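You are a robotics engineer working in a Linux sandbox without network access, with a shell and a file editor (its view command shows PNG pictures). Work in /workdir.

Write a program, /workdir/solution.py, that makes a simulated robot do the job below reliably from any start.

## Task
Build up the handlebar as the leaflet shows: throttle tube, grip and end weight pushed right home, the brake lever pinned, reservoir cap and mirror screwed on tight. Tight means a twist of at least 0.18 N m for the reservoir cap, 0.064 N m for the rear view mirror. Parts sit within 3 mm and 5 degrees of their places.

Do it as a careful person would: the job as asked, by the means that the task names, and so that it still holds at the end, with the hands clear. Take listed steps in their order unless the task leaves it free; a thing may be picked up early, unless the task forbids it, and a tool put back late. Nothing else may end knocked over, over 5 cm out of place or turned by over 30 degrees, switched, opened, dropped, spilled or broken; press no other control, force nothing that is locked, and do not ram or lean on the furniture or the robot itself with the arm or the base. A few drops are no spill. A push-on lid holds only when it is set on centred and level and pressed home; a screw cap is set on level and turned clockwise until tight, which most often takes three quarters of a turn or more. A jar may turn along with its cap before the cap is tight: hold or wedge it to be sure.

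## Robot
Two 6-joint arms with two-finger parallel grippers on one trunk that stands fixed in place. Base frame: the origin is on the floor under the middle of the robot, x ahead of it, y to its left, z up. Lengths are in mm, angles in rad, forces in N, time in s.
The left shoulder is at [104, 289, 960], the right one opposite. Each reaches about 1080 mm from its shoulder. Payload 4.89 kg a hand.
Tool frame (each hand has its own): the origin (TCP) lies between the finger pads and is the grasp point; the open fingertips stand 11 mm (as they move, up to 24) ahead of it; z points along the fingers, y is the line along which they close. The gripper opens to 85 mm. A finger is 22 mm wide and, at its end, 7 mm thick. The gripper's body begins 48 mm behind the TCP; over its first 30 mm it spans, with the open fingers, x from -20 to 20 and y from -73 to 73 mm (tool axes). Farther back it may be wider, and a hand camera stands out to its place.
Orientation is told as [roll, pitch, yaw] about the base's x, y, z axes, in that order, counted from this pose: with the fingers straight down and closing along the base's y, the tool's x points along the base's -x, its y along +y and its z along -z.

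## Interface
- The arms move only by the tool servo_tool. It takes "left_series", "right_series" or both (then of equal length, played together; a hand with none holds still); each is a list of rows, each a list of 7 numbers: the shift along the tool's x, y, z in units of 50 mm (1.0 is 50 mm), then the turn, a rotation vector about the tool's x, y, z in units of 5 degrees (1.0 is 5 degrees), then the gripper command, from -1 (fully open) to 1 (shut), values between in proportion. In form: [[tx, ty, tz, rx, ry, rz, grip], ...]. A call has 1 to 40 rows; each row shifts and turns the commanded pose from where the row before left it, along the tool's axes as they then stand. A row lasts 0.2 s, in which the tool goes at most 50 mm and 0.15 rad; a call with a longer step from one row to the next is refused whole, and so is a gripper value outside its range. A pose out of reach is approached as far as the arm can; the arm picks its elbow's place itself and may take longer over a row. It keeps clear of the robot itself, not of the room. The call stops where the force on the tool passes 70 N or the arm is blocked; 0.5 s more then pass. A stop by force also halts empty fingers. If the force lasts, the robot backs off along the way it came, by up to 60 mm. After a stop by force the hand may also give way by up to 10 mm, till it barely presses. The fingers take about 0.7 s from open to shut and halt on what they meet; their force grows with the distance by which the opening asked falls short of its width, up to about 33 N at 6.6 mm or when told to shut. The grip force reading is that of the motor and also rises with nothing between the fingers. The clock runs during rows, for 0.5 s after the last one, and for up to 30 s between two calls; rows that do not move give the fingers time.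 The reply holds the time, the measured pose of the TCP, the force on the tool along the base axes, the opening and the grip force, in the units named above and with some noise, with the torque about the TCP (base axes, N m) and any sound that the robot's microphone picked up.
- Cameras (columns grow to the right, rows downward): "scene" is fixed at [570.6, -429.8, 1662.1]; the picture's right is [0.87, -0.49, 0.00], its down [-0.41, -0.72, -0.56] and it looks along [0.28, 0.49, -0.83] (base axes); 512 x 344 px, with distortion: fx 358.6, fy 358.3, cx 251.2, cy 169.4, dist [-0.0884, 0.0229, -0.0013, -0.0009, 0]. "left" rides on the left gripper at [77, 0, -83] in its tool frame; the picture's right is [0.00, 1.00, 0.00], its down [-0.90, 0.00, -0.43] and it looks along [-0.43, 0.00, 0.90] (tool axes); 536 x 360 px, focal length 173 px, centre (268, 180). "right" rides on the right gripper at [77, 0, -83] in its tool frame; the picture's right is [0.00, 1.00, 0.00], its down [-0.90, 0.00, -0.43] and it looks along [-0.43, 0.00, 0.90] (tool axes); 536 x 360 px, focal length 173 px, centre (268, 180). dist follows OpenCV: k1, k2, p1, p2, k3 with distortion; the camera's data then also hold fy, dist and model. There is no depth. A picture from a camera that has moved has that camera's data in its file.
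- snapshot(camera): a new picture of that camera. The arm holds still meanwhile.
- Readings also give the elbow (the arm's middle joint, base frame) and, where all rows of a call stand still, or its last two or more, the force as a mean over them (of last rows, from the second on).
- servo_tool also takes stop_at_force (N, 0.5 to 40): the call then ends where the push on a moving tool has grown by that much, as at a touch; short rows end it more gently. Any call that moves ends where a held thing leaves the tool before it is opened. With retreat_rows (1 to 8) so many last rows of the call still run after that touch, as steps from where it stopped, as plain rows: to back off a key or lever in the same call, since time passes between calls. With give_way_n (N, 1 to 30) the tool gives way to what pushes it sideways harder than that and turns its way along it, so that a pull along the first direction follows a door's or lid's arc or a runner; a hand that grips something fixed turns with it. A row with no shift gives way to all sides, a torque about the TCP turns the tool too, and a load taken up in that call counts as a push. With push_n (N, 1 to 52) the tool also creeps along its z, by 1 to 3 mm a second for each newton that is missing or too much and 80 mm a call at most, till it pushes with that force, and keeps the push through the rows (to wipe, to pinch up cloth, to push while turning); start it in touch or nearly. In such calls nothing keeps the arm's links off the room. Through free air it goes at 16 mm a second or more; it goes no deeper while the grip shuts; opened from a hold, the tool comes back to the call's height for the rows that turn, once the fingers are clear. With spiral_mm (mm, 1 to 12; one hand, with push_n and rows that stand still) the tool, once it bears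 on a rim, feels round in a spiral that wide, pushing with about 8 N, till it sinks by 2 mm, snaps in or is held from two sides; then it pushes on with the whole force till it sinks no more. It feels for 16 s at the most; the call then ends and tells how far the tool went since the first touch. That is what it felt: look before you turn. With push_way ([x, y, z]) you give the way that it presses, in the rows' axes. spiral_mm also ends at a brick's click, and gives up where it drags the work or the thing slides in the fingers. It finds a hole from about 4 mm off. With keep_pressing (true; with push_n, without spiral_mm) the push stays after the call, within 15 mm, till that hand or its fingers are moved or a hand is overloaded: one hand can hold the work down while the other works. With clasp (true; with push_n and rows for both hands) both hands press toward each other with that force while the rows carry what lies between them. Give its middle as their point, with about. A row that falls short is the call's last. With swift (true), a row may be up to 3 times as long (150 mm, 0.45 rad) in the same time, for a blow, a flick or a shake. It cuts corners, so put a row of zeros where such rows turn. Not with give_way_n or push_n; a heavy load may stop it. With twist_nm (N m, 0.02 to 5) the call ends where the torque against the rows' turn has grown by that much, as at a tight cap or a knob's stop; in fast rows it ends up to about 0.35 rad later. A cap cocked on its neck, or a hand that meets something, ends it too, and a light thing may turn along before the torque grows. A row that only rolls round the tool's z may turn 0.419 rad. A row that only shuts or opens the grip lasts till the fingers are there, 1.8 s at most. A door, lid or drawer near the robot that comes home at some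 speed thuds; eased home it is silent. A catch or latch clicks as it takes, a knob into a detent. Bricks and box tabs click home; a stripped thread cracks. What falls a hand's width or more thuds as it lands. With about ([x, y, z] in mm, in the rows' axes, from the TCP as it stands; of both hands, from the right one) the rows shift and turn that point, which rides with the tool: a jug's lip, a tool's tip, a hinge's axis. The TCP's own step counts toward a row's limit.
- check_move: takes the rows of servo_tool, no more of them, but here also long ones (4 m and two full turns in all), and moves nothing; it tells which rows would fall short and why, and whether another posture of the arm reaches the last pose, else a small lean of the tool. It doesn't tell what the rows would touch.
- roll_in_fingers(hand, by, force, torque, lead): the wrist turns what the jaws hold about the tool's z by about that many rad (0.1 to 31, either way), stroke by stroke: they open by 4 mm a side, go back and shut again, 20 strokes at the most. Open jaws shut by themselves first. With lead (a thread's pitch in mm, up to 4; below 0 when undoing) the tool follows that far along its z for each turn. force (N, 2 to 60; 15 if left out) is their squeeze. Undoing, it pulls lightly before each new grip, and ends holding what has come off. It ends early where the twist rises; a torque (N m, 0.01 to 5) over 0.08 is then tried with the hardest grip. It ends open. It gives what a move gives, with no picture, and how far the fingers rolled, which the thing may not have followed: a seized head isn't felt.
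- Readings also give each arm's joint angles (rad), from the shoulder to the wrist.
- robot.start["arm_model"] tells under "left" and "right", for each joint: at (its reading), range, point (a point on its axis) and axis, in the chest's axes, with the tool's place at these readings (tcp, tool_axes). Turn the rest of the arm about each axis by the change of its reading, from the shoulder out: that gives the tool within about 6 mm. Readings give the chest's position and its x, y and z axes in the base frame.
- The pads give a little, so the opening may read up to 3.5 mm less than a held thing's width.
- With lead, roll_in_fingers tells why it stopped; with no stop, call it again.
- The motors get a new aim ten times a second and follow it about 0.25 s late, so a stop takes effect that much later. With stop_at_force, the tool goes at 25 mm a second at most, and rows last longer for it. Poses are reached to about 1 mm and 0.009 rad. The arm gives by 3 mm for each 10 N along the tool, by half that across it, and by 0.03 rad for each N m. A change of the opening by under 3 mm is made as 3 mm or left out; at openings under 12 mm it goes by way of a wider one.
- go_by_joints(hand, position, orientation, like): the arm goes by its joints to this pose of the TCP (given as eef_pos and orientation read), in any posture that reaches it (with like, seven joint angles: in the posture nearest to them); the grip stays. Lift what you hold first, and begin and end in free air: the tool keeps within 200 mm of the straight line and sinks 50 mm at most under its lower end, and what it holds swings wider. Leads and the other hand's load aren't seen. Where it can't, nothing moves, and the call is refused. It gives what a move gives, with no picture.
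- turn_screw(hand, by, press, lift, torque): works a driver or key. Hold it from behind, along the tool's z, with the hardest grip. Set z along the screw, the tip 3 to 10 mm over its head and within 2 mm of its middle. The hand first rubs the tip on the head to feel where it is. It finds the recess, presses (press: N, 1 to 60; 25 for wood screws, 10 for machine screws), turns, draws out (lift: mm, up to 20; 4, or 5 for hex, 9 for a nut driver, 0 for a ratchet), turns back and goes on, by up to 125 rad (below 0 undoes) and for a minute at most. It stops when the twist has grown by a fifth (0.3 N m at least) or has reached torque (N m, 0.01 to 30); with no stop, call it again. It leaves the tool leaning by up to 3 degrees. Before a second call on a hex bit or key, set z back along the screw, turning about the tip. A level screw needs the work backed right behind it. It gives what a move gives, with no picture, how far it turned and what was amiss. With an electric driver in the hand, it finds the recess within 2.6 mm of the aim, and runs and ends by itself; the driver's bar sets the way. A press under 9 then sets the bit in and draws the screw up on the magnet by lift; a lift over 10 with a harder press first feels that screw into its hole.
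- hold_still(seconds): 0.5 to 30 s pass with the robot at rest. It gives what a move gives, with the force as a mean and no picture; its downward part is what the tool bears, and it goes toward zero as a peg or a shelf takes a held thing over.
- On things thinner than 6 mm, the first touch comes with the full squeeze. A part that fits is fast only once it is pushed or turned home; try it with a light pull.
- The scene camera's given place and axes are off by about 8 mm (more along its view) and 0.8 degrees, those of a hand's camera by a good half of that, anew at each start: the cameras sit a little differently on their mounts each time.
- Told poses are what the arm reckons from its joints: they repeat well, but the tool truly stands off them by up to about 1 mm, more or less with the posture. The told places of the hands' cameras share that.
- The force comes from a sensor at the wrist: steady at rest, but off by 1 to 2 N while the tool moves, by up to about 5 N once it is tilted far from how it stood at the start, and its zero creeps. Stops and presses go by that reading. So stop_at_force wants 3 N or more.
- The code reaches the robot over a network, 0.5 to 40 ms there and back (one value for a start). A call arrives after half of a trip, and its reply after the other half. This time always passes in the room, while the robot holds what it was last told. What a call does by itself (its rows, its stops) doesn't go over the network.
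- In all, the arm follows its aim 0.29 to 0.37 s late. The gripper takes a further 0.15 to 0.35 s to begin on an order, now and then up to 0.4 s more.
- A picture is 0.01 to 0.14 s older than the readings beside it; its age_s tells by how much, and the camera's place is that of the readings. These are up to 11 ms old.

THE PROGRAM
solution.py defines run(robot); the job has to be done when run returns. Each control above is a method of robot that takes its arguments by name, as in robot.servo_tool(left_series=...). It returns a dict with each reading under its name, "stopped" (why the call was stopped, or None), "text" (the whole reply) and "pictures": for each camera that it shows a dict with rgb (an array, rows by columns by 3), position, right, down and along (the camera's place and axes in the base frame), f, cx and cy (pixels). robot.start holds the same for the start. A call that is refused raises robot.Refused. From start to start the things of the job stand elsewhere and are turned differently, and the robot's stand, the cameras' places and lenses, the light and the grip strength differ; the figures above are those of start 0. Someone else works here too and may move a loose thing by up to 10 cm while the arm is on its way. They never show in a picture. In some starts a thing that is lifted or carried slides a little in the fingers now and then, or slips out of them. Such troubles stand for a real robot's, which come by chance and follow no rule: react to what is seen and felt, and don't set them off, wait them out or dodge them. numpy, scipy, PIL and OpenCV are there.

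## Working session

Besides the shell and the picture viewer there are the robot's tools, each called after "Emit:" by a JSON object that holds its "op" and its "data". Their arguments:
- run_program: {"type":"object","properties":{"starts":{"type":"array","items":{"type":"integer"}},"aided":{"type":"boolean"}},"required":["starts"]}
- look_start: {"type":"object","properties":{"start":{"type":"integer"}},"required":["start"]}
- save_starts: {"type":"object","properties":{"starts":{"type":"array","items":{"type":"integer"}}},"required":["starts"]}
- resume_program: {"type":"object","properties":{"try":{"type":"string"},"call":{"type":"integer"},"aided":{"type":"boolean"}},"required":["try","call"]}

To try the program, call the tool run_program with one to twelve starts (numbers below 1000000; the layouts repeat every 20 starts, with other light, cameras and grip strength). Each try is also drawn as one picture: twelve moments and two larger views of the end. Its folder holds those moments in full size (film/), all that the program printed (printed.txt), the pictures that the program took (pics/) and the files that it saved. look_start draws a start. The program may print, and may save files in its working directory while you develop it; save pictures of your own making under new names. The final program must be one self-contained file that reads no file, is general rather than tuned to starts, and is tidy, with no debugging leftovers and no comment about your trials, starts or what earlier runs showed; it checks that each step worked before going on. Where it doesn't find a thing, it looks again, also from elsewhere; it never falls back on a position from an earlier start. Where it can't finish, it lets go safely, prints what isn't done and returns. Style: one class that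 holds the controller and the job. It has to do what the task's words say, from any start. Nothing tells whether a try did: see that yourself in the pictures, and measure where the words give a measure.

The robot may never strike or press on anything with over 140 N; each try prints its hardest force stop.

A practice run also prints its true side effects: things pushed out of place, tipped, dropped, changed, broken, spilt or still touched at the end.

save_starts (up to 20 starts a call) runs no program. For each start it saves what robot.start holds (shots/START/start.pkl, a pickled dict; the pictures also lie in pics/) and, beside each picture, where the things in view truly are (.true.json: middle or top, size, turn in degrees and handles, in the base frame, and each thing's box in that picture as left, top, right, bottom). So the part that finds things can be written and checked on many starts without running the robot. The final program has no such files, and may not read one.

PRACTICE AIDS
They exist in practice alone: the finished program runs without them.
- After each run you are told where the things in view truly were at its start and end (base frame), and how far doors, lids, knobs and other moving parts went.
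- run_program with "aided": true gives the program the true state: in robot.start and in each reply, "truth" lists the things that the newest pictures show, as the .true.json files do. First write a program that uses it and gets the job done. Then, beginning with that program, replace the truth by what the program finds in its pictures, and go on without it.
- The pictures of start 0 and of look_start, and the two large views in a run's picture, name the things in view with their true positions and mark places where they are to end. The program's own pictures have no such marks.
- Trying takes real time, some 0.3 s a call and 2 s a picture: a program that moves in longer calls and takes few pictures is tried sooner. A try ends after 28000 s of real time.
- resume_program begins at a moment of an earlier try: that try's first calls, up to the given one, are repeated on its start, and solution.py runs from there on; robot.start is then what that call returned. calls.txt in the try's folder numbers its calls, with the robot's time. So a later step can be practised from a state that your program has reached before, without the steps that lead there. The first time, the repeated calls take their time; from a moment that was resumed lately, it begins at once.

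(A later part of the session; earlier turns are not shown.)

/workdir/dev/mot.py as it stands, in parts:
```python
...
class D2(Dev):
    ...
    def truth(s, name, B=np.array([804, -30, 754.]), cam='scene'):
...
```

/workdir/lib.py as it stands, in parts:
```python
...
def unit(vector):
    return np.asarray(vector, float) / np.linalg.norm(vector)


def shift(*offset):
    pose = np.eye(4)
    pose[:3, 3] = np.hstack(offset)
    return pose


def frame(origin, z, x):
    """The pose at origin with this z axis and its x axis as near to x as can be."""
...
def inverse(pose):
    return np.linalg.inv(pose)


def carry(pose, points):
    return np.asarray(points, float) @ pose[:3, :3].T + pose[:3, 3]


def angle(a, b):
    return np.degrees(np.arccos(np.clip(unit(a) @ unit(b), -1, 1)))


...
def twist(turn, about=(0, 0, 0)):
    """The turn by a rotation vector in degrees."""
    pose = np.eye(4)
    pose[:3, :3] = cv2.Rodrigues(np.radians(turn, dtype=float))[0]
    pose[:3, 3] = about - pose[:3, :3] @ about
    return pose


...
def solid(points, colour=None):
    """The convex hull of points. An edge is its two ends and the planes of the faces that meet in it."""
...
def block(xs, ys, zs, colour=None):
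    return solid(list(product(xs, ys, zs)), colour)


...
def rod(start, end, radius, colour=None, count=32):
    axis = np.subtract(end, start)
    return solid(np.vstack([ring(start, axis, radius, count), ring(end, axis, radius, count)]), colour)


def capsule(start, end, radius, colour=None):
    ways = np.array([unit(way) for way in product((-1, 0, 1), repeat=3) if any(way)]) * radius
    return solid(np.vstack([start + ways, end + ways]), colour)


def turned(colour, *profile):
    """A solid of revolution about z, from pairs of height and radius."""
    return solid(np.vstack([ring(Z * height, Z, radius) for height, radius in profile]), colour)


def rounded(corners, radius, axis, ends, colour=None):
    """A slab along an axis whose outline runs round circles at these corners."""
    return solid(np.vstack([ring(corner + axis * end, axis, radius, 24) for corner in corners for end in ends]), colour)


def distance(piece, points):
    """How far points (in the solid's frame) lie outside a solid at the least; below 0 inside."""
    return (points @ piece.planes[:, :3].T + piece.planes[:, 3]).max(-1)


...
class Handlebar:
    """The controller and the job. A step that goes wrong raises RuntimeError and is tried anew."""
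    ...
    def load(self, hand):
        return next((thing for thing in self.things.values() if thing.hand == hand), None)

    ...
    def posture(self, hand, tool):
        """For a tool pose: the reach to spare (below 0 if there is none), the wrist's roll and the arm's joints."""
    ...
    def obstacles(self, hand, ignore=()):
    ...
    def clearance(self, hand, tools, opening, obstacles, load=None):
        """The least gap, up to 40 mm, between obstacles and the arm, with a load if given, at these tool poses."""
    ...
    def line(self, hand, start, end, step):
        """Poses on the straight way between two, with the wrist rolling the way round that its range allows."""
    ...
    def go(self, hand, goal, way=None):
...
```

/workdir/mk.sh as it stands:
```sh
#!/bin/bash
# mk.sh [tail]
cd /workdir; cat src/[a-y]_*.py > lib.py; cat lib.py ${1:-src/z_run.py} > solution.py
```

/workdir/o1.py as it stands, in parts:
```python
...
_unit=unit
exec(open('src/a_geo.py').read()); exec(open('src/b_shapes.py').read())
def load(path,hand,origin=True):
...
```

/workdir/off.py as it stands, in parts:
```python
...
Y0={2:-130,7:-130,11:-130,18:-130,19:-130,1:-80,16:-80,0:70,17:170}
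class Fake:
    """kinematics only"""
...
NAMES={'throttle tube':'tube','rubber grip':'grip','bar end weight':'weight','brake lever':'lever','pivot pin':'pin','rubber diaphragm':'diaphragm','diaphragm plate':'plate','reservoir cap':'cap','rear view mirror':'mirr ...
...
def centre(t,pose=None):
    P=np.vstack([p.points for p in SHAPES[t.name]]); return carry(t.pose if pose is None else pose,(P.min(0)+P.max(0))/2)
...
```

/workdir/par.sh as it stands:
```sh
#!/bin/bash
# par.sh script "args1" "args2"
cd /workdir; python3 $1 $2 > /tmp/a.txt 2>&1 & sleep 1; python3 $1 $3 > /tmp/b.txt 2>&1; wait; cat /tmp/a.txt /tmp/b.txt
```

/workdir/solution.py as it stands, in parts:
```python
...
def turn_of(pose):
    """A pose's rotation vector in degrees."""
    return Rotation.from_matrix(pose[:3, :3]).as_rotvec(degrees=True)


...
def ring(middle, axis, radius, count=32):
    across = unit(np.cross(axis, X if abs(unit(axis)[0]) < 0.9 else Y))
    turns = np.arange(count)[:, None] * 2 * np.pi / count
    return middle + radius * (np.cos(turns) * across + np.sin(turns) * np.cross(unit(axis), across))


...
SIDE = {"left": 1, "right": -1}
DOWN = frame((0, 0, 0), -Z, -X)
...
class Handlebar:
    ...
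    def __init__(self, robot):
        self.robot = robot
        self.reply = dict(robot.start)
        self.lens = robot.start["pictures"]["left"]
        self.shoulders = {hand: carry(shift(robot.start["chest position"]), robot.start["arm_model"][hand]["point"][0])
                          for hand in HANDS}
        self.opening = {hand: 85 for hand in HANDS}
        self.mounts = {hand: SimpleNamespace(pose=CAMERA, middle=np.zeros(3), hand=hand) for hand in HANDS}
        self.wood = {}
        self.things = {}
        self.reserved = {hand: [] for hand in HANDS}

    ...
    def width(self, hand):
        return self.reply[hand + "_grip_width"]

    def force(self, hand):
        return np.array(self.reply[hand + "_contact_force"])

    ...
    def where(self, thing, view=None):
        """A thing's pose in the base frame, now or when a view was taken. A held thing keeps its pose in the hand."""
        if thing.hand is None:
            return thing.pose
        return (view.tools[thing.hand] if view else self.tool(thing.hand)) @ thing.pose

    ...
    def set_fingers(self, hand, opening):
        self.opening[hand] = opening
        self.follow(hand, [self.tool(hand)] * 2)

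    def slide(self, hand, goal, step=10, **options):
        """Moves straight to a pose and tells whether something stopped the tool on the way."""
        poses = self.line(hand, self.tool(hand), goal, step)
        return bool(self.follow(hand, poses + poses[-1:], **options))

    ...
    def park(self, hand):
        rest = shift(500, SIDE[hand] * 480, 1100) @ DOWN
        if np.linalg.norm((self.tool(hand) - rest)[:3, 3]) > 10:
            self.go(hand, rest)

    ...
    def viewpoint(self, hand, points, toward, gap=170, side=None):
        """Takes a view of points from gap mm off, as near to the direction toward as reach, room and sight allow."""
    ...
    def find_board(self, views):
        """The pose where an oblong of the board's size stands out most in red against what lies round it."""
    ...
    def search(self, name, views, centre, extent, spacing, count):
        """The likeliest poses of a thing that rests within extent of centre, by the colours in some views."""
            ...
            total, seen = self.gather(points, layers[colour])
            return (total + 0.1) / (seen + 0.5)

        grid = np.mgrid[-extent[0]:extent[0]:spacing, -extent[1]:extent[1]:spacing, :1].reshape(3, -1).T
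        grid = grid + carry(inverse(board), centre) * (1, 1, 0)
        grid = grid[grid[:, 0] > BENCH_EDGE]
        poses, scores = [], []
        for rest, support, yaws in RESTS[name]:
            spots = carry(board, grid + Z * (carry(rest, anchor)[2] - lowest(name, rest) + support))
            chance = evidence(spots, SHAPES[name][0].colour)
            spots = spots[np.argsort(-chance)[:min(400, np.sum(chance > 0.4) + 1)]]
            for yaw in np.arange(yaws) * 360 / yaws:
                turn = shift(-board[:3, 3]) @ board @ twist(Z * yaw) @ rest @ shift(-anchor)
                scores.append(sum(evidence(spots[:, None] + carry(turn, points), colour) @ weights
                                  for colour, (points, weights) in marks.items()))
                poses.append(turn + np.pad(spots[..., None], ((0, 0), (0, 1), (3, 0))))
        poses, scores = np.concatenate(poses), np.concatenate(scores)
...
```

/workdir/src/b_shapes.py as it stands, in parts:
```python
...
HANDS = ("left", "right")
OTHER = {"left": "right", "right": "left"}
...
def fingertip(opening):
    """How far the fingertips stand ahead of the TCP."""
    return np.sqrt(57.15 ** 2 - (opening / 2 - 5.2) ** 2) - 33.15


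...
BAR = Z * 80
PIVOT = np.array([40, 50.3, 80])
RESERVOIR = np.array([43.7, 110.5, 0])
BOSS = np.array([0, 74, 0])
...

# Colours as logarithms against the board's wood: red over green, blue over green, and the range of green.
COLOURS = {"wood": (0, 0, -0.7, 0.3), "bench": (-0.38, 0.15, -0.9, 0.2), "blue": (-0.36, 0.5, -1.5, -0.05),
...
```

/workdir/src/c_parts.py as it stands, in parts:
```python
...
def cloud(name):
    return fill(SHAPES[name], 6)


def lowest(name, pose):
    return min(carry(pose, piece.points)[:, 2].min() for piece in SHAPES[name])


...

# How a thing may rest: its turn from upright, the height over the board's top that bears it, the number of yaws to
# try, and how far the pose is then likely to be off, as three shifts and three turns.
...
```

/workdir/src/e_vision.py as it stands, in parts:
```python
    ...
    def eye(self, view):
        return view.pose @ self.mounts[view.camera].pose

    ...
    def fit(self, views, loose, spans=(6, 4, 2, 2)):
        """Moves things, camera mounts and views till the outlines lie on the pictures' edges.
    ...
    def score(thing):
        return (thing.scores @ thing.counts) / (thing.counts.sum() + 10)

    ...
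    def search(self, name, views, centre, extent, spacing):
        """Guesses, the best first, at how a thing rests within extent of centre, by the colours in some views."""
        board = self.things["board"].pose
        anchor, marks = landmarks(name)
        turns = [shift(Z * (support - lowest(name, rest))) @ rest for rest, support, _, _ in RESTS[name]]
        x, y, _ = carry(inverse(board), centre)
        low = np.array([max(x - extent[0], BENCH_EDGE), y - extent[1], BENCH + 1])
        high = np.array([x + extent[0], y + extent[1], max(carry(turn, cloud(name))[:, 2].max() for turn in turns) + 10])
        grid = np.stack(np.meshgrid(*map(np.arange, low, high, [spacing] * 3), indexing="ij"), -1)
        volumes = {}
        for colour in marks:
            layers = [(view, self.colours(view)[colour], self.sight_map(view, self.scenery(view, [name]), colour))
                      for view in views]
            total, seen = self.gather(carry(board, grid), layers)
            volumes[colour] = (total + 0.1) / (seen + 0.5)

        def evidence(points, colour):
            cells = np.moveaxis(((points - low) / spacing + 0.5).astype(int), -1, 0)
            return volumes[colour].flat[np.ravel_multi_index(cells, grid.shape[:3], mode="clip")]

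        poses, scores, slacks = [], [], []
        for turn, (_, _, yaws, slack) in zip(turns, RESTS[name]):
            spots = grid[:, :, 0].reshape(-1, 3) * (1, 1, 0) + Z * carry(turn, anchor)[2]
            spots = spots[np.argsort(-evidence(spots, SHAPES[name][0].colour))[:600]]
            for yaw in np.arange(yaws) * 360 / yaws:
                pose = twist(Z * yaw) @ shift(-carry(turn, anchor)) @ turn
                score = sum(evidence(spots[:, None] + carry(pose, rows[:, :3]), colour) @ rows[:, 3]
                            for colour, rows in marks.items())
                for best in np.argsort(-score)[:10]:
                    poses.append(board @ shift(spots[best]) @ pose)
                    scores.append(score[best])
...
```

```bash
cd /workdir; python3 - <<'E'
s=open('src/b_shapes.py').read()
a=s.index('RESERVOIR = '); b=s.index('# Colours as')
s=s[:a]+'''RESERVOIR = np.array([43.8, 110.2, 0])
BOSS = np.array([0, 74, 0])
LEVER_LINE = [np.array([x, y, 0]) for x, y in ((6, -11), (12.5, -23), (22.3, -60), (20, -108), (26, -143))]
SHAPES = {
    "board": [block((-165, 165), (-360, 360), (-14, 0), "wood")],
    "holders": [rod((125, -110, 0), (125, -110, 21), 7.3, "brown", 12), rod((125, 290, 0), (125, 290, 27.5), 13.5, "brown", 12),
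                block((-128, -102), (-120, -106), (0, 7), "brown"), block((-128, -102), (-79, -73), (0, 17), "brown"),
                *(block((-116, -74), (y - 3, y + 3), (0, 23), "brown") for y in (187, 264)),
                *(block((-113, -77), (y - 3, y + 3), (0, 22), "brown") for y in (-298, -217)),
                *(block((82, 132), (y - 3, y + 3), (0, 11.5), "brown") for y in (-267, -177))],
    "bench": [block((-215, 700), (-1000, 1000), (-100, -14))],
    "leaflet": [solid([*product((-96, 96), (-210, 210), (0,)), (0, -210, 265), (0, 210, 265)], "white")],
    "jig": [rounded([np.array([x, y, 0]) for x in (-40, 70) for y in (-32, 162)], 8.2, Z, (0.7, 9.1), "blue"),
            block((-16.3, 16.3), (136.5, 165.5), (9, 96), "blue"),
            rod(BAR + Y * -117.8, BAR + Y * 167, 11, "steel"),
            rod(BAR + Y * 11, BAR + Y * 42.7, 21, "black"),
            block((-6.4, 6.4), (19.5, 33.7), (100, 106), "red"),
            block((-25, -19), (20.5, 33), (74.5, 84), "yellow"),
            rod(BAR + Y * 63, BAR + Y * 85, 16.5, "black"),
            rod(BOSS + Z * 90, BOSS + Z * 113, 9, "black"),
            block((25.6, 53), (23.8, 62), (71, 75.3), "black"),
            block((25.8, 53), (37.2, 62.4), (84.6, 89.4), "black"),
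            block((10, 44), (63, 83), (72, 88), "black"),
            rod((40, 62, 80), (40, 128, 80), 11.2, "black"),
            rod(RESERVOIR + Z * 88, RESERVOIR + Z * 116.2, 21.2, "white")],
    "tube": [turned("white", (5.5, 13), (125, 13)), turned("white", (0, 17), (5.5, 17))],
    "grip": [turned("black", (4, 17.5), (118.3, 17.5)), turned("black", (0, 21.3), (4, 21.3))],
    "weight": [turned("red", (34, 14.8), (56, 14.8), (60, 12)), turned("steel", (0.5, 7.2), (2.5, 8.5), (34, 8.5))],
    "lever": [*(rounded(ends, 5.2, Z, (-4, 4), "steel") for ends in zip(LEVER_LINE, LEVER_LINE[1:])),
              block((-10, 10), (-10, 10), (-4, 4), "steel"), capsule(LEVER_LINE[-1], LEVER_LINE[-1], 8.3, "steel")],
    "pin": [turned("yellow", (20, 6.5), (32, 6.5)), turned("yellow", (0, 3), (20, 3))],
    "diaphragm": [turned("black", (9, 19.7), (11.6, 19.7)), turned("black", (0, 15), (2, 17), (9, 17))],
    "plate": [turned("yellow", (8, 18.8), (11.2, 18.8)), turned("yellow", (0, 12), (8, 12))],
    "cap": [turned("black", (0.5, 23.5), (2.5, 25), (16.5, 25), (17.6, 24))],
    "mirror": [rounded([np.array([0, y, z]) for y in (-19, 29) for z in (128.6, 137)], 23.8, X, (-7.8, 7.8), "black"),
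               turned("black", (30, 4), (85, 4)), rod((0, 0, 85), (0, 4, 106), 4, "black"),
               turned("steel", (0, 4.5), (11, 4.5)), turned("steel", (11, 7), (30, 7))],
}

'''+s[b:]
open('src/b_shapes.py','w').write(s)
s=open('src/c_parts.py').read()
a=s.index('# How a thing may rest')
s=s[:a]+'''def grasps(spot, down, alongs, width, insets, leans):
    """Tool poses in a part's frame, each with a cost, whose pads close on spot this far behind their ends."""
    return [(abs(lean) / 2 + 15 * first + 10 * second, frame(spot, down, along) @ twist(Y * lean)
             @ shift(10 * np.sin(np.radians(lean)), 0, inset - fingertip(width)))
            for (first, along), (second, inset) in product(enumerate(alongs), enumerate(insets))
            for lean in sorted({*leans, *np.negative(leans)})]


# home: its place on the jig. ready: where it waits to go in, from home. short: how far from home it may be let go.
# holder: its place on the board. opening, squeeze, width: the fingers before, as told and as read when they hold it.
# pace: mm a row when it is carried. watch: the ways from which the other hand looks on.
Part = namedtuple("Part", "home ready short holder opening squeeze width pace watch grasps")
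BLADE = unit(LEVER_LINE[1] - LEVER_LINE[2])
PARTS = {
    "tube": Part(frame((0, 10, 80), -Y, Z), Y * -143, 0, frame((-95, -195.5, 28), -Y, Z), 50, 0, 26, 25, [(-1, 0.4, 0.6)],
                 grasps(Z * 65, -X, (-Z, Z), 26, (14, 10), (0, 20, 35))),
    "grip": Part(frame((0, 4.5, 80), -Y, Z), Y * -135, 0, frame((-95, 289.5, 32), -Y, Z), 44, 0, 33, 15, [(0, 0.3, 1)],
                 grasps(Z * 57, -X, (-Z, Z), 33, (15, 11, 7), (0, 15))),
    "weight": Part(frame((0, -84, 80), -Y, Z), Y * -49, 0, frame((-115, -66, 22), -Y, Z), 50, 0, 30, 25, [(-1, 0.4, 0.6)],
                   grasps(Z * 46, -X, (-Z, Z), 30, (11,), (0, 20, 35))),
    "lever": Part(shift(PIVOT), np.array([2, -30, 12]), 0, shift(95, -165, 16), 28, 0, 11, 25, [(-0.3, 0.8, 0.8)],
                  grasps((18.8, -47, 0), -Z, (BLADE, -BLADE), 11, (9, 3), (0, 15, 30, 45))),
    "pin": Part(shift(PIVOT - Z * 11), Z * 32, 11, None, 28, 0, 13, 25, [(-1, 0.3, 0.6), (0, -1, 0.6)],
                grasps(Z * 27, -Z, (X,), 13, (5,), (0, 20, 35)) + grasps(Z * 26, -X, (Z, -Z), 13, (3.6,), (0, 25, 38, 45, 52))),
    "diaphragm": Part(shift(RESERVOIR + Z * 107), Z * 27, 0, None, 0, 13, 13, 25, [(-0.5, 1, 0.6)],
                      grasps(Z * 6, -Z, (X,), 0, (3,), (0, 8, 15))),
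    "plate": Part(shift(RESERVOIR + Z * 111.5), Z * 25, 6, None, 54, 0, 38, 25, [(-0.5, 1, 0.6)],
                  grasps(Z * 9.5, -Z, (X,), 38, (4.5, 3), (0, 12, 25))),
    "cap": Part(shift(RESERVOIR + Z * 107.5), Z * 28, 4.5, None, 66, 0, 50, 25, [(-0.5, 1, 0.6)],
                grasps(Z * 10, -Z, (X,), 50, (5.5,), (0, 12, 25))),
    "mirror": Part(shift(BOSS + Z * 102), Z * 24, 4, shift(125, 290, 1), 40, 0, 16, 25, [(-1, 0, 0.4), (0, -1, 0.5)],
                   grasps(Z * 128, -Z, (Y, -Y), 16, (17,), (0, 10, 20, 30))),
}
ROUND = {"tube", "grip", "weight", "pin", "diaphragm", "plate", "cap"}

# How far a pose is likely to be off before a fit: three shifts, then three turns in degrees.
FLAT, ASKEW = (10, 10, 0.7, 0.3, 0.3, 15), (10, 10, 5, 10, 10, 15)
HELD, STEADY, DRIFT = (6, 1.5, 6, 2, 8, 3), (2, 2, 1, 0.1, 0.1, 1), (0.8, 0.8, 0.8, 0.15, 0.15, 0.15)
# How a thing may rest: its turn from upright, the height over the board's top that bears it, the yaws to try.
BENCH, BENCH_EDGE = -14, -215
LEVELS = (0, BENCH, 9)
UPRIGHT, LYING = np.eye(4), twist(X * 90)
DISC_RESTS = [*((twist(X * lean), level, 1, FLAT) for lean in (0, 180) for level in LEVELS),
              *((twist(X * lean), level, 12, ASKEW) for lean in (20, 50) for level in (0, BENCH))]
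RESTS = {"leaflet": [(UPRIGHT, BENCH, 60, (30, 30, 1, 0.3, 0.3, 15))],
         "mirror": [(UPRIGHT, 1, 24, (10, 10, 2, 2, 2, 15)),
                    *((twist(Y * lean), level, 48, ASKEW) for lean in (90, -90) for level in (0, BENCH))],
         **{name: [(LYING, level, 36, ASKEW) for level in LEVELS] for name in ("tube", "grip", "weight")},
         "lever": [(UPRIGHT, 8, 90, FLAT),
                   *((turn, level, 90, ASKEW) for turn in (UPRIGHT, twist(Y * 180)) for level in (0, BENCH))],
         **{name: DISC_RESTS for name in ("cap", "diaphragm", "plate")},
         "pin": [*((UPRIGHT, level, 1, FLAT) for level in LEVELS), *((LYING, level, 18, ASKEW) for level in LEVELS)]}
FOUND, SURE = 0.33, 0.5


def placed(name, pose, slack=ASKEW):
    """A thing at a pose, in the base frame or, once it has a hand, in that hand's tool frame."""
    return SimpleNamespace(name=name, pose=pose, middle=cloud(name).mean(0), hand=None, slack=slack)


def turns(name, pose):
    """The poses in which a part looks as it does in this one."""
    if name not in ROUND:
        return [pose]
    level = frame(pose[:3, 3], pose[:3, 2], Z if abs(pose[2, 2]) < 0.97 else X)
    return [level @ twist(Z * roll) for roll in range(0, 360, 10)]
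'''
open('src/c_parts.py','w').write(s)

s=open('src/e_vision.py').read()
a=s.index('        poses, scores, slacks = [], [], []')
s=s[:a]+'''        guesses = []
        for turn, (_, _, yaws, slack) in zip(turns_, RESTS[name]):
            spots = grid[:, :, 0].reshape(-1, 3) * (1, 1, 0) + Z * carry(turn, anchor)[2]
            spots = spots[np.argsort(-evidence(spots, SHAPES[name][0].colour))[:800]]
            poses = [twist(Z * yaw) @ shift(-carry(turn, anchor)) @ turn for yaw in np.arange(yaws) * 360 / yaws]
            chances = np.array([sum(evidence(spots[:, None] + carry(pose, rows[:, :3]), colour) @ rows[:, 3]
                                    for colour, rows in marks.items()) for pose in poses])
            for _ in range(3):
                yaw, spot = np.unravel_index(chances.argmax(), chances.shape)
                guesses.append((chances.max(), placed(name, board @ shift(spots[spot]) @ poses[yaw], slack)))
                alike = np.cos((np.arange(yaws) - yaw) * 2 * np.pi / yaws) > 0.7
                chances[np.ix_(alike, np.linalg.norm(spots - spots[spot], axis=1) < 20)] = 0
        best = max(chance for chance, _ in guesses)
        return [thing for chance, thing in guesses if chance > max(0.6 * best, 0.1)]

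    def settle(self, guesses, views, span, least=FOUND):
        """Takes the guess at a thing's pose that best fits some views, and tells whether any is good enough."""
        def merit(thing):
            return self.score(thing) + 0.06 * (thing.slack == FLAT)

        for spans, keep in (((span, 3), 4), ((2, 2), 1)):
            for thing in guesses:
                self.fit(views, [(thing, thing.slack)], spans)
            guesses = sorted(guesses, key=merit, reverse=True)[:keep]
        if guesses and self.score(guesses[0]) >= least:
            self.things[guesses[0].name] = guesses[0]
            return True
        return False
'''
s=s.replace("turns = [shift(Z * (support - lowest(name, rest))) @ rest for rest, support, _, _ in RESTS[name]]","rests = [shift(Z * (level - lowest(name, turn))) @ turn for turn, level, _, _ in RESTS[name]]")
s=s.replace("max(carry(turn, cloud(name))[:, 2].max() for turn in turns)","max(carry(rest, cloud(name))[:, 2].max() for rest in rests)")
s=s.replace("for turn, (_, _, yaws, slack) in zip(turns_, RESTS[name]):","for rest, (_, _, yaws, slack) in zip(rests, RESTS[name]):").replace("carry(turn, anchor)","carry(rest, anchor)").replace("@ turn for yaw","@ rest for yaw")
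s=s.replace("Guesses, the best first, at how","Guesses at how")
open('src/e_vision.py','w').write(s)
E
cat > src/f_plan.py <<'E'

    # ---- Choosing hands and grasps

    def stations(self, name, hand, grasp, pose, away, tilt):
        """Ways to stand at a part, the cheapest first: the tool at the part, backed off, and with the part moved away.

        tilt is the lean from the vertical that the tool must have, pointing ahead, if it must have one.
        """
        found = []
        for turn in turns(name, pose):
            tool = turn @ grasp
            off = abs(angle(tool[:3, 2], -Z) - tilt)
            if off < 75 and (not tilt or (off < 11 and tool[0, 2] > 0)):
                tools = [tool, tool @ shift(Z * -STANDOFF), shift(away) @ tool]
                spare = self.spare(hand, tools)
                if spare > 0:
                    cost = off * (3 if tilt else 0.6) + abs(self.posture(hand, tool)[1]) / 12 + max(30 - spare, 0)
                    found.append((cost, tools))
        return sorted(found, key=lambda station: station[0])

    def roomiest(self, name, hand, stations):
        """Of some stations, the cheapest that has room for the hand, where little room counts as a cost."""
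        part, best = PARTS[name], (np.inf, None)
        ground = [(self.things[floor].pose, SHAPES[floor]) for floor in ("board", "bench")]
        others = self.obstacles(hand, (name, "board", "bench", OTHER[hand]))
        for cost, (tool, backed, away) in stations:
            if cost >= best[0]:
                break
            legs = [([tool, *self.line(hand, tool, backed, 12)], part.opening), ([tool, *self.line(hand, tool, away, 25)], part.width)]
            if all(self.clearance(hand, poses[:1], opening, ground) > 0.6 for poses, opening in legs):
                gap = min(self.clearance(hand, poses, opening, others) for poses, opening in legs)
                if gap > 0.5 and cost + 8 * max(5 - gap, 0) < best[0]:
                    best = (cost + 8 * max(5 - gap, 0), tool)
        return best

    def plan(self, name, stops, hands=HANDS):
        """The hand and the grasp that best serve a part at each of some stops, and the tool's pose at the first."""
        choices, best = [], (np.inf, None)
        for hand, (cost, grasp) in product(hands, PARTS[name].grasps):
            stations = [self.stations(name, hand, grasp, *stop) for stop in stops]
            if all(stations):
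                choices.append((cost + sum(found[0][0] for found in stations), cost, hand, grasp, stations))
        for least, cost, hand, grasp, stations in sorted(choices, key=lambda choice: choice[0]):
            if least >= best[0]:
                break
            tools = []
            for found in stations:
                more, tool = self.roomiest(name, hand, found) if cost < best[0] else (np.inf, None)
                cost += more
                tools.append(tool)
            if cost < best[0]:
                best = (cost, SimpleNamespace(hand=hand, grasp=grasp, tool=tools[0]))
        return best[1]

    def home(self, name):
        return self.things["jig"].pose @ PARTS[name].home

    def home_stop(self, name):
        part, jig = PARTS[name], self.things["jig"].pose
        away = jig[:3, :3] @ part.ready - self.home(name)[:3, 2] * part.short
        return self.home(name) @ shift(Z * part.short), away, 70 * (name == "grip")

    def direct_plan(self, name, pose):
        """A plan that takes a part from this pose to the jig. The soft grip rides on the lower finger of a tilted hand."""
        if name == "grip" and angle(pose[:3, 2], self.home(name)[:3, 2]) > 40:
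            return None
        return self.plan(name, [(pose, LIFT, 50 * (name == "grip")), self.home_stop(name)])

    def resting_places(self, name):
        """Free places on the board from which a part can be taken to the jig, its holder first."""
        board, holder = self.things["board"].pose, PARTS[name].holder
        spots = [board @ shift(x, y, 0) for x in (-95, -130) for y in range(-150, 250, 40)]
        spots.sort(key=lambda spot: abs(spot[1, 3]))
        rests = [twist(Z * yaw) @ LYING for yaw in (90, 45, 135, 0, 180)] if name == "pin" else [UPRIGHT]
        poses = [spot @ shift(Z * -lowest(name, rest)) @ rest for spot in spots for rest in rests]
        for pose in poses if holder is None else [board @ holder]:
            points, room = carry(pose, cloud(name)), 25 if holder is None else 0
            others = self.obstacles("left", (name, "board", "bench", "right", "holders" * (holder is not None)))
            if all(distance(piece, carry(inverse(place), points)).min() > room for place, shape in others for piece in shape):
                if self.direct_plan(name, pose):
                    yield pose
E
cat >> src/c_parts.py <<'E'


STANDOFF, LIFT = 55, Z * 40
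E
cat > t17.py <<'E'
exec(open('off.py').read())
def world(n):
    T={}
    for c in ['scene','left','right']:
        for t in json.load(open(f'shots/{n}/pics/000_{c}.true.json'))['things']:
            if t['name'] in NAMES: T[NAMES[t['name']]]=t
    h=Handlebar(Fake(n)); B=shift(804,Y0.get(n,-30),754)
    for name in ("board", "bench", "holders", "jig"): h.things[name]=placed(name,B)
    for name,p in PARTS.items():
        if p.holder is not None: h.things[name]=placed(name,B@p.holder)
        elif name in T:
            t=T[name]; c=np.array(t['centre']); rel=c-B[:3,3]
            if name=='pin': R=twist(Z*t['yaw'])@twist(Y*90) if t['tilt'] else np.eye(4)
            else: R=twist((-Y if rel[0]<-160 else -X)*t['tilt'])
            th=placed(name,R); th.pose=shift(c-centre(th))@R; h.things[name]=th
            if t['tilt'] in (0,90): th.pose[2,3]+=(754 if c[2]>757 or (name=='pin' and t['tilt'] and c[2]>755) else 740)-lowest(name,th.pose)
    t=T.get('leaflet'); h.things['leaflet']=placed('leaflet',shift(t['centre'][:2],740)@twist(Z*(t['yaw']+90)) if t else B@shift(338,48,-14))
    return h,B
if __name__=='__main__':
  for n in map(int,sys.argv[1:]):
    h,B=world(n); out=[]
    for name in PARTS:
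        if name not in h.things: continue
        t0=time.time(); th=h.things[name]; p=h.direct_plan(name,th.pose); tag=''
        if not p:
            tag='RELAY '
            for pose in islice(h.resting_places(name),10):
                p=h.plan(name,[(th.pose,LIFT,0),(pose,LIFT,0)])
                if p: break
        out.append(f"{name[:4]} {tag}"+(f"{p.hand[0]}{angle(p.tool[:3,2],-Z):.0f}" if p else 'NONE')+(f" {time.time()-t0:.0f}s" if time.time()-t0>2 else ''))
        th.pose=h.home(name)
    print(n,' | '.join(out),flush=True)
E
./par.sh t17.py "0 1 2 3 4 5 6 7 8 9" "10 11 12 13 14 15 16 17 18 19"
```

```text
Still running in the background as job /tmp/bash_jobs.1000/89e7cca20ac4 (pid 4110).
```

```bash
cat /tmp/a.txt /tmp/b.txt; kill -- -$(cat /tmp/bash_jobs.1000/89e7cca20ac4/pid)
```

```text
0 tube r0 | grip r50 | weig l0 | leve RELAY NONE | pin r35 | diap RELAY NONE 36s | plat l0 | cap l0 | mirr l0
1 tube r0 | grip r50 | weig r0 | leve r0 | diap RELAY NONE 36s | plat l0 2s | cap l12 | mirr l20
2 tube r0 | grip r50 | weig r0 | leve r0 | pin r20 | diap RELAY NONE 40s | plat l12 | cap l12 | mirr l20
3 tube r0 | grip l40 | weig r0 | leve r0 | diap RELAY NONE 34s | plat l0 | cap l0 | mirr l10
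4 tube r0 2s | grip l50 | weig r0 | leve r0 | pin RELAY NONE 80s | diap RELAY NONE 31s | plat l0 | cap l12 | mirr l10
5 tube r0 | grip l50 | weig r0 | leve r0 | pin RELAY r38 6s | diap RELAY NONE 33s | plat l0 | cap l0 | mirr l10
6 tube r0 | grip l50 | weig r0 | leve r0 | pin RELAY NONE 69s | diap RELAY NONE 35s | plat l0 | cap l12 3s | mirr l10
7 tube r0 | grip r50 | weig r0 | leve r0 | pin RELAY NONE 74s | diap RELAY NONE 36s | plat l12 | cap l12 | mirr l20
10 tube r0 | grip l50 | weig r0 | leve r0 | pin RELAY NONE 75s | diap RELAY NONE 34s | plat l12 5s | cap l0 | mirr l10
11 tube r0 | grip r50 | weig r0 | leve r0 | pin RELAY NONE 81s | diap RELAY NONE 38s | plat l12 | cap l12 | mirr l20
12 tube r0 | grip l50 | weig r0 | leve r0 | pin RELAY NONE 66s | diap RELAY NONE 28s | plat l17 | cap l0 | mirr l10
13 tube r0 | grip l50 | weig r0 | leve r0 | pin RELAY NONE 68s | diap RELAY NONE 37s | plat l0 | cap l0 | mirr l10
14 tube r0 | grip l50 | weig r0 | leve r0 | pin RELAY NONE 72s | diap RELAY NONE 28s | plat l0 | cap l0 | mirr l10
```

```bash
cd /workdir; sed -i 's/Z \* 27, 0, None, 0, 13, 13/Z * 27, 8, None, 0, 13, 13/' src/c_parts.py; cat > t18.py <<'E'
exec(open('t17.py').read().split("if __name__")[0])
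def why(h,name,hand,tools,op):
    o=[]
    for n,t in h.things.items():
        if n==name: continue
        for i,p in enumerate(SHAPES[n]):
            g=h.clearance(hand,tools,op,[(t.pose,[p])])
            if g<3: o.append(f'{n}{i}:{g:.1f}')
    return ' '.join(o)
for n,name,gs in [(6,'pin',None),(0,'lever',None)]:
    h,B=world(n); th=h.things[name]
    for k in PARTS:
        if k==name: break
        h.things[k].pose=h.home(k)
    for gi,(c,g) in enumerate(PARTS[name].grasps):
        if name=='pin' and gi not in(6,12,15,21): continue
        if name=='lever' and gi not in (1,2,4,5): continue
        hand='right'
        for lab,stop in (('pick',(th.pose,LIFT,0)),('place',h.home_stop(name))):
            S=h.stations(name,hand,g,*stop)
            print(n,gi,round(c),lab,len(S),[(round(c),t[0][:3,2].round(1).tolist(),why(h,name,hand,t[:1],PARTS[name].opening)) for c,t in S[:(2 if lab=='pick' else 20):3]])
E
timeout 300 python3 t18.py | cut -c1-420
```

```text
6 6 22 pick 13 [(29, [0.6, 0.4, -0.7], 'board0:1.6 lever3:-2.8 lever5:-3.1')]
6 6 22 place 14 [(34, [-0.1, 0.7, -0.7], 'jig3:2.6 jig9:1.7'), (37, [0.1, 0.7, -0.7], 'jig3:0.8 jig9:1.7'), (38, [0.5, -0.5, -0.7], 'jig3:1.2 jig7:-0.5 jig11:0.6 jig12:-2.9'), (40, [0.7, -0.1, -0.7], 'jig7:-0.5 jig9:1.7 jig11:1.9'), (41, [0.5, 0.5, -0.7], 'jig9:3.0')]
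6 12 22 pick 0 []
6 12 22 place 0 []
6 15 38 pick 0 []
6 15 38 place 0 []
6 21 38 pick 9 [(40, [0.6, 0.4, -0.7], 'board0:1.6 lever3:-2.8 lever5:-3.1')]
6 21 38 place 17 [(27, [0.7, 0.2, -0.7], 'jig7:2.0 jig9:1.7'), (28, [0.5, 0.5, -0.7], 'jig9:3.0'), (29, [0.7, -0.1, -0.7], 'jig7:-0.6 jig9:1.7 jig11:1.9'), (31, [0.2, 0.7, -0.7], 'jig3:0.7 jig9:1.7'), (32, [0.5, -0.5, -0.7], 'jig3:0.2 jig7:1.5 jig9:3.0 jig11:0.0 jig12:2.7'), (36, [0.5, -0.5, -0.7], 'jig3:1.2 jig7:-0.6 jig11:0.6 jig12:-2.9')]
0 1 15 pick 0 []
0 1 15 place 0 []
0 2 8 pick 1 [(43, [0.1, -0.3, -1.0], '')]
0 2 8 place 0 []
0 4 8 pick 1 [(34, [-0.1, 0.3, -1.0], '')]
0 4 8 place 0 []
0 5 15 pick 1 [(46, [-0.1, 0.5, -0.9], '')]
0 5 15 place 0 []
```

```bash
cd /workdir; python3 - <<'E'
s=open('src/f_plan.py').read()
a=s.index('    def resting_places')
s=s[:a]+'''    def resting_places(self, name):
        """Free places on the board from which a part can be taken to the jig, its holder first."""
        board, holder = self.things["board"].pose, PARTS[name].holder
        spots = sorted((board @ shift(-115, y, 0) for y in range(-160, 260, 30)), key=lambda spot: abs(spot[1, 3]))
        rests = {"pin": [LYING, twist(Z * 180) @ LYING], "mirror": [], "tube": [], "grip": [], "weight": []}.get(name, [UPRIGHT])
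        places = [(spot @ shift(Z * -lowest(name, rest)) @ rest, 25, "") for spot in spots for rest in rests]
        for pose, room, own in [(board @ holder, 0, "holders")] + places if holder is not None else places:
            points, others = carry(pose, cloud(name)), self.obstacles("left", (name, own, "board", "bench", "right"))
            free = all(distance(piece, carry(inverse(at), points)).min() > room for at, shape in others for piece in shape)
            if free and self.direct_plan(name, pose):
                yield pose
'''
open('src/f_plan.py','w').write(s)
E
cat > src/g_job.py <<'E'

    # ---- Looking for things

    def survey(self):
        """Finds the board and the jig, how the cameras truly sit, and then the leaflet and the parts."""
        views = self.overview(0)
        pose = self.find_board(views)
        self.things.update({name: placed(name, pose) for name in ("board", "bench", "holders", "jig")})
        board, jig = self.things["board"], self.things["jig"]
        mounts = [(self.mounts[hand], (5, 5, 5, 0.5, 0.5, 0.5)) for hand in HANDS]
        self.fit(views, [(board, (30, 30, 30, 0.3, 0.3, 5)), *mounts], (16, 10, 6, 3))
        jig.pose = board.pose
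        for hand in HANDS:
            outward = SIDE[hand] * Y
            spot = carry(board.pose, [[-70, 0, 40]]) + 130 * outward
            for toward, side in ((Z, outward), (Z + 0.7 * outward, outward), (Z - 0.8 * X, -X),
                                 (Z - 0.5 * outward, -outward), (Z, -outward)):
                views.append(self.viewpoint(hand, spot, toward, 290, side))
            self.park(hand)
        self.fit(views, [(board, (10, 10, 10, 0.1, 0.1, 2)), *mounts], (10, 5, 3))
        jig.pose = board.pose
        self.fit(views, [(board, STEADY), (jig, (10, 10, 1, 0.1, 0.1, 3)), *mounts], (5, 3, 2, 2))
        self.things["bench"].pose = self.things["holders"].pose = board.pose
        if min(self.score(board), self.score(jig)) < FOUND:
            raise RuntimeError("the board with the jig was not found")
        views = views[:2] + views[2::2]
        self.settle(self.search("leaflet", views, carry(board.pose, X * 350), (250, 600), 15), views, 14, 0.2)
        for name in ("grip", "tube", "weight", "lever", "mirror", "cap", "diaphragm", "plate", "pin"):
            self.scan(name, views)

    def overview(self, round_):
        """Views from high over the bench, from other places in each round."""
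        views = []
        for hand in HANDS:
            self.park(OTHER[hand])
            for x, y, lean in [[(740, 190, 0)], [(700, 60, 10), (720, 380, 0)], [(620, 250, -10), (800, 280, 30)]][round_ % 3]:
                self.go(hand, shift(x, SIDE[hand] * y, 1130 - 40 * (round_ > 0)) @ twist(Y * -lean) @ DOWN)
                views.append(self.snap(hand))
        self.park(HANDS[-1])
        return views

    def scan(self, name, views):
        """Seeks a part all over the bench."""
        self.things.pop(name, None)
        guesses = self.search(name, views, self.things["board"].pose[:3, 3], (300, 520), 4 if name == "pin" else 5)
        return self.settle(guesses, views, 5)

    def close_views(self, points):
        """Views of some points from two sides, by the hand that is nearer to them."""
        hand = min(HANDS, key=lambda side: np.linalg.norm(self.shoulders[side] - points.mean(0)))
        self.park(OTHER[hand])
        gap = 130 + np.ptp(points, axis=0).max() / 2
        return [self.viewpoint(hand, points, toward, gap, -X) for toward in (Z - 0.9 * X - 0.3 * SIDE[hand] * Y, Z + SIDE[hand] * Y)]

    def locate(self, name):
        """Looks closely at a part where it was last seen, and all over the bench if it is not there. Gives the views."""
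        for round_ in range(1, 7):
            if name not in self.things and not self.scan(name, self.overview(round_)):
                continue
            known = self.things.pop(name)
            middle = carry(known.pose, known.middle)
            self.things[name] = known
            views = self.close_views(self.spots(known))
            if not self.settle([placed(name, known.pose, known.slack), *self.on_jig(name, middle)], views, 5, 0):
                continue
            if self.depth_left(name) is None or self.score(self.things[name]) < FOUND:
                guesses = [self.things[name], *self.search(name, views, middle, [60 + np.ptp(cloud(name), axis=0).max()] * 2, 3)]
                if not self.settle(guesses, views, 4):
                    del self.things[name]
                    continue
            if np.linalg.norm(carry(self.things[name].pose, known.middle) - middle) < 30:
                return views
        raise RuntimeError(f"the {name} is nowhere to be seen")

    def spots(self, thing):
        points = cloud(thing.name)
        return carry(self.where(thing), points[::len(points) // 40 + 1])

    def on_jig(self, name, near):
        """Guesses at a part that is at home or on its way in, if that is near."""
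        home, way = self.home(name), self.things["jig"].pose[:3, :3] @ PARTS[name].ready
        if np.linalg.norm(home[:3, 3] - near) > 260:
            return []
        way = way * (1, 1, name != "lever")
        parts = np.arange(0, np.linalg.norm(way) - 10, 8)
        return [placed(name, shift(unit(way) * part) @ home, ON_JIG) for part in parts]

    def offset(self, name, pose=None):
        """How far a part is from its place, in the axes of that place, and by how many degrees it is askew."""
        error = inverse(self.home(name)) @ (self.where(self.things[name]) if pose is None else pose)
        return error[:3, 3], angle(error[:3, 2], Z) if name in ROUND | {"mirror"} else np.linalg.norm(turn_of(error))

    def depth_left(self, name):
        """How much farther a part that has started on its way in has to go; None if it has not started."""
        off, askew = self.offset(name)
        if name == "lever":
            return np.linalg.norm(off) if np.linalg.norm(off) < 25 and askew < 25 else None
        started = np.hypot(*off[:2]) < 6 and -5 < off[2] < np.linalg.norm(PARTS[name].ready) - 12 and askew < 15
        return off[2] if started else None

    def seated(self, name):
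        off, askew = self.offset(name)
        return np.linalg.norm(off) < 2 and askew < 4.5

    # ---- Taking and leaving parts

    def confirm(self, thing, hand, views):
        """Takes a new view and refines a resting part's pose with it; the part must still be there."""
        views.append(self.snap(hand))
        self.fit(views, [(thing, thing.slack)], (3, 2, 2))
        if thing.counts[-1] > 8 and thing.scores[-1] < 0.5 * self.score(thing):
            raise RuntimeError(f"the {thing.name} is no longer where it was seen")

    def take(self, name, plan, views, squeeze):
        """Goes to a part, checks that it is still there, and closes the fingers on it."""
        thing, part, hand = self.things[name], PARTS[name], plan.hand
        self.park(OTHER[hand])
        self.set_fingers(hand, part.opening)
        self.go(hand, plan.tool @ shift(Z * -STANDOFF))
        tool = plan.tool
        for gap in (12, 0):
            before = carry(thing.pose, thing.middle)
            self.confirm(thing, hand, views)
            tool = shift(carry(thing.pose, thing.middle) - before) @ tool
            self.slide(hand, tool @ shift(Z * -gap), stop_at_force=6)
            if (inverse(tool) @ self.tool(hand))[2, 3] < -gap - 3:
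                raise RuntimeError(f"the fingers met something before the {name}")
        self.confirm(thing, hand, views)
        self.set_fingers(hand, squeeze)
        if abs(self.width(hand) - part.width) > 3 and name != "grip":
            raise RuntimeError(f"the fingers closed to {self.width(hand)} mm on the {name}")
        thing.hand, thing.pose = hand, inverse(self.tool(hand)) @ thing.pose
        thing.pose = shift(Y * -carry(thing.pose, self.pinch(name, plan.grasp))[1]) @ thing.pose

    @staticmethod
    def pinch(name, grasp):
        return carry(grasp, Z * (fingertip(PARTS[name].width) - 5))

    def lift(self, thing):
        self.slide(thing.hand, shift(LIFT) @ self.tool(thing.hand), PARTS[thing.name].pace / 3)
        self.check_hold(thing, [self.snap(thing.hand)])

    def check_hold(self, thing, views):
        """Finds how a held part lies in the fingers and, where another hand looks on, where the jig is against it."""
        hand, name = thing.hand, thing.name
        others = [(self.things["jig"], STEADY), *((view, DRIFT) for view in views[1:])] if len(views) > 1 else []
        if self.width(hand) > PARTS[name].width - 4 or name == "grip":
            self.fit(views, [(thing, HELD), *others])
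            if self.score(thing) < SURE:
                pads = Z * fingertip(self.width(hand))
                guesses = [placed(name, shift(x, 0, z) @ twist(Y * turn, pads) @ thing.pose, HELD)
                           for x, z, turn in product((0, -10, 10), (0, 8), (0, -15, 15, -35, 35))]
                for guess in guesses:
                    guess.hand = hand
                self.settle(guesses, views, 6, self.score(thing) + 0.05)
                thing = self.things[name]
                self.fit(views, [(thing, HELD), *others], (3, 2))
            if self.score(thing) > FOUND - 0.08:
                return
        raise RuntimeError(f"the {name} is not in the {hand} hand")

    def let_go(self, hand):
        """Opens the fingers off what they hold and backs the hand away."""
        thing = self.load(hand)
        if thing:
            thing.pose, thing.hand, thing.slack = self.where(thing), None, ASKEW
            self.set_fingers(hand, PARTS[thing.name].opening)
        self.back_off(hand)

    def back_off(self, hand):
        tool = self.tool(hand)
        for gap in (STANDOFF, 35, 20):
            if self.spare(hand, [tool @ shift(Z * -gap)]) > -5:
                self.slide(hand, tool @ shift(Z * -gap), 12)
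                return

    def bring(self, thing, pose, away, tilt=0):
        """Carries a held part to where it stands off a pose by away."""
        hand, name = thing.hand, thing.name
        tool = self.roomiest(name, hand, self.stations(name, hand, inverse(thing.pose), pose, away, tilt))[1]
        if tool is None:
            raise RuntimeError(f"the {name} cannot be set in as it lies in the fingers")
        self.go(hand, shift(away) @ tool)

    def move_over(self, name, views):
        """Lays a part down where and as it can be taken to the jig."""
        thing = self.things[name]
        for pose in islice(self.resting_places(name), 8):
            plan = self.plan(name, [(thing.pose, LIFT, 0), (pose, LIFT, 0)])
            if plan:
                self.take(name, plan, views, PARTS[name].squeeze)
                self.lift(thing)
                self.bring(self.things[name], pose, LIFT)
                self.push(plan.hand, -Z, LIFT[2] + 4, 3)
                self.let_go(plan.hand)
                return
        raise RuntimeError(f"no hand can take the {name} as it lies")

    # ---- Setting parts in

    def push(self, hand, way, length, force, **options):
        """Moves along a way till the push grows by force, and tells whether it did."""
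        return self.slide(hand, shift(unit(way) * length) @ self.tool(hand), 4, stop_at_force=force, **options)

    def aligned(self, thing, offset):
        """The tool pose that puts a held part square to its place and off it by offset (in the jig's axes)."""
        home, pose = self.home(thing.name), self.where(thing)
        if thing.name in ROUND:
            home = frame(home[:3, 3], home[:3, 2], pose[:3, 0])
        return shift(self.things["jig"].pose[:3, :3] @ offset) @ home @ inverse(thing.pose)

    def line_up(self, name):
        """Holds a part ready before its place, watched by both cameras till it stands right."""
        part, hand, jig = PARTS[name], self.things[name].hand, self.things["jig"]
        self.bring(self.things[name], *self.home_stop(name))
        self.reserved[hand] = [self.aligned(self.things[name], part.ready * 0)]
        mouth = carry(jig.pose, part.home[:3, 3] + part.ready - unit(part.ready) * 8) + ring(X * 0, Z, 7, 12)
        for _ in range(3):
            views = [self.viewpoint(OTHER[hand], mouth, jig.pose[:3, :3] @ toward, 150) for toward in part.watch]
            self.check_hold(self.things[name], [self.snap(hand), *views])
            goal, tool = self.aligned(self.things[name], part.ready), self.tool(hand)
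            self.slide(hand, goal, 4)
            if np.linalg.norm((goal - tool)[:3, 3]) < 3 and np.linalg.norm(turn_of(inverse(tool) @ goal)) < 2:
                break
        self.reserved[hand] = []

    def feed(self, name, force, enough):
        """Moves a held part in along its axis till it meets force, and feels round the mouth till it is in far enough."""
        thing, axis = self.things[name], self.home(name)[:3, 2]
        hand, start = thing.hand, self.tool(thing.hand)
        for aside in [X * 0, *ring(X * 0, axis, 1, 5), *ring(X * 0, axis, 2, 7)]:
            if aside.any():
                gap = (self.tool(hand) - start)[:3, 3] @ axis + 6
                self.slide(hand, shift(axis * 6) @ self.tool(hand))
                self.slide(hand, shift(axis * gap + aside) @ start)
            self.push(hand, -axis, self.offset(name)[0][2] + 3, force)
            if self.offset(name)[0][2] < enough:
                return
        self.slide(hand, start)
        raise RuntimeError(f"the {name} does not go in")

    def set_in(self, name):
        """Sets a part that is held ready into its place."""
        thing, part = self.things[name], PARTS[name]
        hand, axes = thing.hand, self.things["jig"].pose[:3, :3]
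        if name == "grip":
            self.slide(hand, self.aligned(thing, part.ready + Y * 30), 2)
            self.set_fingers(hand, 0)
        elif name in ("tube", "weight"):
            self.feed(name, 6, np.linalg.norm(part.ready) - 25)
        elif name == "lever":
            self.push(hand, -Z, part.ready[2] + 4, 3)
            self.push(hand, axes[:, 1], 36, 4)
            self.push(hand, -axes[:, 0], 7, 4)
        else:
            self.feed(name, 12 if name == "diaphragm" else 4, {"diaphragm": 3, "mirror": 7}.get(name, part.short + 2.5))
        if name in ("tube", "grip", "weight"):
            self.push_home(name)
        self.let_go(hand)

    def push_home(self, name):
        hand, axis = self.things[name].hand, self.home(name)[:3, 2]
        for _ in range(3):
            if self.push(hand, -axis, max(self.offset(name)[0][2], 0) + 5, 14, give_way_n=4):
                break

    def build(self, name):
        """Gets one part into its place, whatever it finds on looking."""
        for _ in range(8):
            views = self.locate(name)
            if self.seated(name) or (name in ("cap", "mirror") and self.depth_left(name) is not None):
                return
            plan = self.direct_plan(name, self.things[name].pose)
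            if plan is None:
                self.move_over(name, views)
                continue
            self.take(name, plan, views, 32.5 if name == "grip" else PARTS[name].squeeze)
            self.lift(self.things[name])
            self.line_up(name)
            self.set_in(name)
        raise RuntimeError(f"the {name} is not in its place")

    def run(self):
        self.survey()
        for name in PARTS:
            self.build(name)
E
echo "ON_JIG = (2, 6, 2, 3, 3, 3)" >> src/c_parts.py
cat > dev/tail.py <<'E'

import pickle, time, base64, zlib, traceback
np.set_printoptions(precision=1, suppress=True, linewidth=200)
NAMES={'throttle tube':'tube','rubber grip':'grip','bar end weight':'weight','brake lever':'lever','pivot pin':'pin','rubber diaphragm':'diaphragm','diaphragm plate':'plate','reservoir cap':'cap','rear view mirror':'mirror','handlebar leaflet':'leaflet','handlebar':'jig'}
class Spy:
    def __init__(s, robot): s.r = robot; s.start = robot.start; s.Refused = robot.Refused; s.n = 0; s.truth = {}
    def __getattr__(s, k):
        def f(**a):
            o = getattr(s.r, k)(**a); s.n += 1; s.last = o
            if k == 'snapshot':
                for t in o.get('truth') or []:
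                    if t['name'] in NAMES: s.truth[NAMES[t['name']]] = (s.n, t)
            else: s.moved = s.n
            return o
        return f
LOG = open('log.txt', 'w')
def log(*a): LOG.write(' '.join(str(x) for x in a) + '\n'); LOG.flush()
def mid(name, pose):
    P = np.vstack([p.points for p in SHAPES[name]]); return carry(pose, (P.min(0) + P.max(0)) / 2)
class Dev(Handlebar):
    cur = None; nv = 0
    def state(s):
        return dict(things={k: dict(vars(t)) for k, t in s.things.items()}, mounts={k: m.pose for k, m in s.mounts.items()}, wood=s.wood, opening=dict(s.opening),
                    extra={k: v for k, v in vars(s).items() if k in ('tight', 'done')})
    def restore(s, d):
        s.things = {k: SimpleNamespace(**t) for k, t in d['things'].items()}; s.wood = d['wood']; s.opening = d['opening']; vars(s).update(d.get('extra', {}))
        for k, p in d['mounts'].items(): s.mounts[k].pose = p
    def snap(s, hand):
        v = super().snap(hand); s.nv += 1
        pickle.dump(dict(rgb=v.rgb.astype(np.uint8), camera=hand, state=s.state(), cur=s.cur, reply={**{k: x for k, x in s.reply.items() if k not in ('pictures', 'text', 'arm_model')}, 'truth': s.robot.last.get('truth')}), open(f'v{s.nv:03d}.pkl', 'wb'))
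        return v
    def note(s, tag):
        t = s.things.get(s.cur); o = f"[{s.robot.n} v{s.nv} {s.reply['time_s']:.0f}s] {s.cur} {tag}"
        if t is not None and 'jig' in s.things:
            off, askew = s.offset(s.cur)
            o += f" off {off} {askew:.1f}" if np.linalg.norm(off) < 170 and (t.hand or s.depth_left(s.cur) is not None) else f" at {mid(s.cur, s.where(t)) - s.things['board'].pose[:3, 3]} tilt {angle(s.where(t)[:3, 2], Z):.0f}"
            if hasattr(t, 'scores'): o += ' s' + ','.join(f'{x:.2f}/{c:.0f}'[1:] for x, c in zip(t.scores, t.counts))
            if t.hand: o += f" {t.hand[0]} w{s.width(t.hand)} F{s.force(t.hand)}"
            n, tr = s.robot.truth.get(s.cur, (-1, None))
            if n > s.robot.moved: o += f" ERR {mid(s.cur, s.where(t)) - tr['centre']} tilt {tr['tilt']}"
        log(o)
    def build(s, name):
        s.cur = name; pickle.dump((s.robot.moved, s.state()), open(f'state_{name}.pkl', 'wb')); t = time.process_time()
        try: return super().build(name)
        finally: log(f'== {name} cpu {time.process_time() - t:.0f}')
def wrap(k):
    f = getattr(Handlebar, k)
    def g(s, *a, **kw):
        try: r = f(s, *a, **kw)
        except RuntimeError as e: s.note(f'{k} FAILED {e}'); raise
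        s.note(k + (f' {r}' if isinstance(r, (bool, np.bool_)) else '')); return r
    setattr(Dev, k, g)
for k in 'locate confirm take check_hold line_up push feed move_over let_go scan press screw_cap screw_mirror recover nudge'.split():
    if hasattr(Handlebar, k): wrap(k)
STATE = None
FROM = None
def run(robot):
    h = Dev(Spy(robot)); h.robot.moved = 0
    try:
        if STATE is None: h.run()
        else:
            h.restore(pickle.loads(zlib.decompress(base64.b64decode(STATE)))); h.survey = lambda: None
            build = h.build; skip = list(PARTS)[:list(PARTS).index(FROM)]
            h.build = lambda name: skip.remove(name) if name in skip else build(name)
            h.run()
    except Exception: log(traceback.format_exc()); print('CRASH', traceback.format_exc()[-300:])
E
cat > res.py <<'E'
# res.py run_dir part : dev solution that resumes at a part's start
import sys,pickle,zlib,base64,subprocess,os
subprocess.run(['./mk.sh','dev/tail.py']); d=sys.argv[1]
n,st=pickle.load(open(f'runs/{d}/state_{sys.argv[2]}.pkl','rb'))
s=open('solution.py').read().replace("STATE = None","STATE = %r"%base64.b64encode(zlib.compress(pickle.dumps(st))).decode()).replace("FROM = None","FROM = %r"%sys.argv[2])
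s=s.replace("lens = robot.start[\"pictures\"][\"left\"]","lens = dict(f=172.8,cx=268,cy=180)").replace('robot.start["arm_model"][hand]["point"][0]','(60,SIDE[hand]*420,0)')
open('solution.py','w').write(s); print('own call',n); os.system(f"wc -l runs/{d}/calls.txt")
E
./mk.sh dev/tail.py; python3 -c "import solution"; timeout 200 python3 t17.py 0 9
```

```text
0 tube r0 | grip r50 | weig l0 | leve RELAY r0 | pin r35 | diap l0 | plat l0 | cap l0 | mirr l0
9 tube r0 | grip l50 | weig r0 | leve r0 | pin r20 | diap l0 | plat l0 | cap l0 | mirr l10
```

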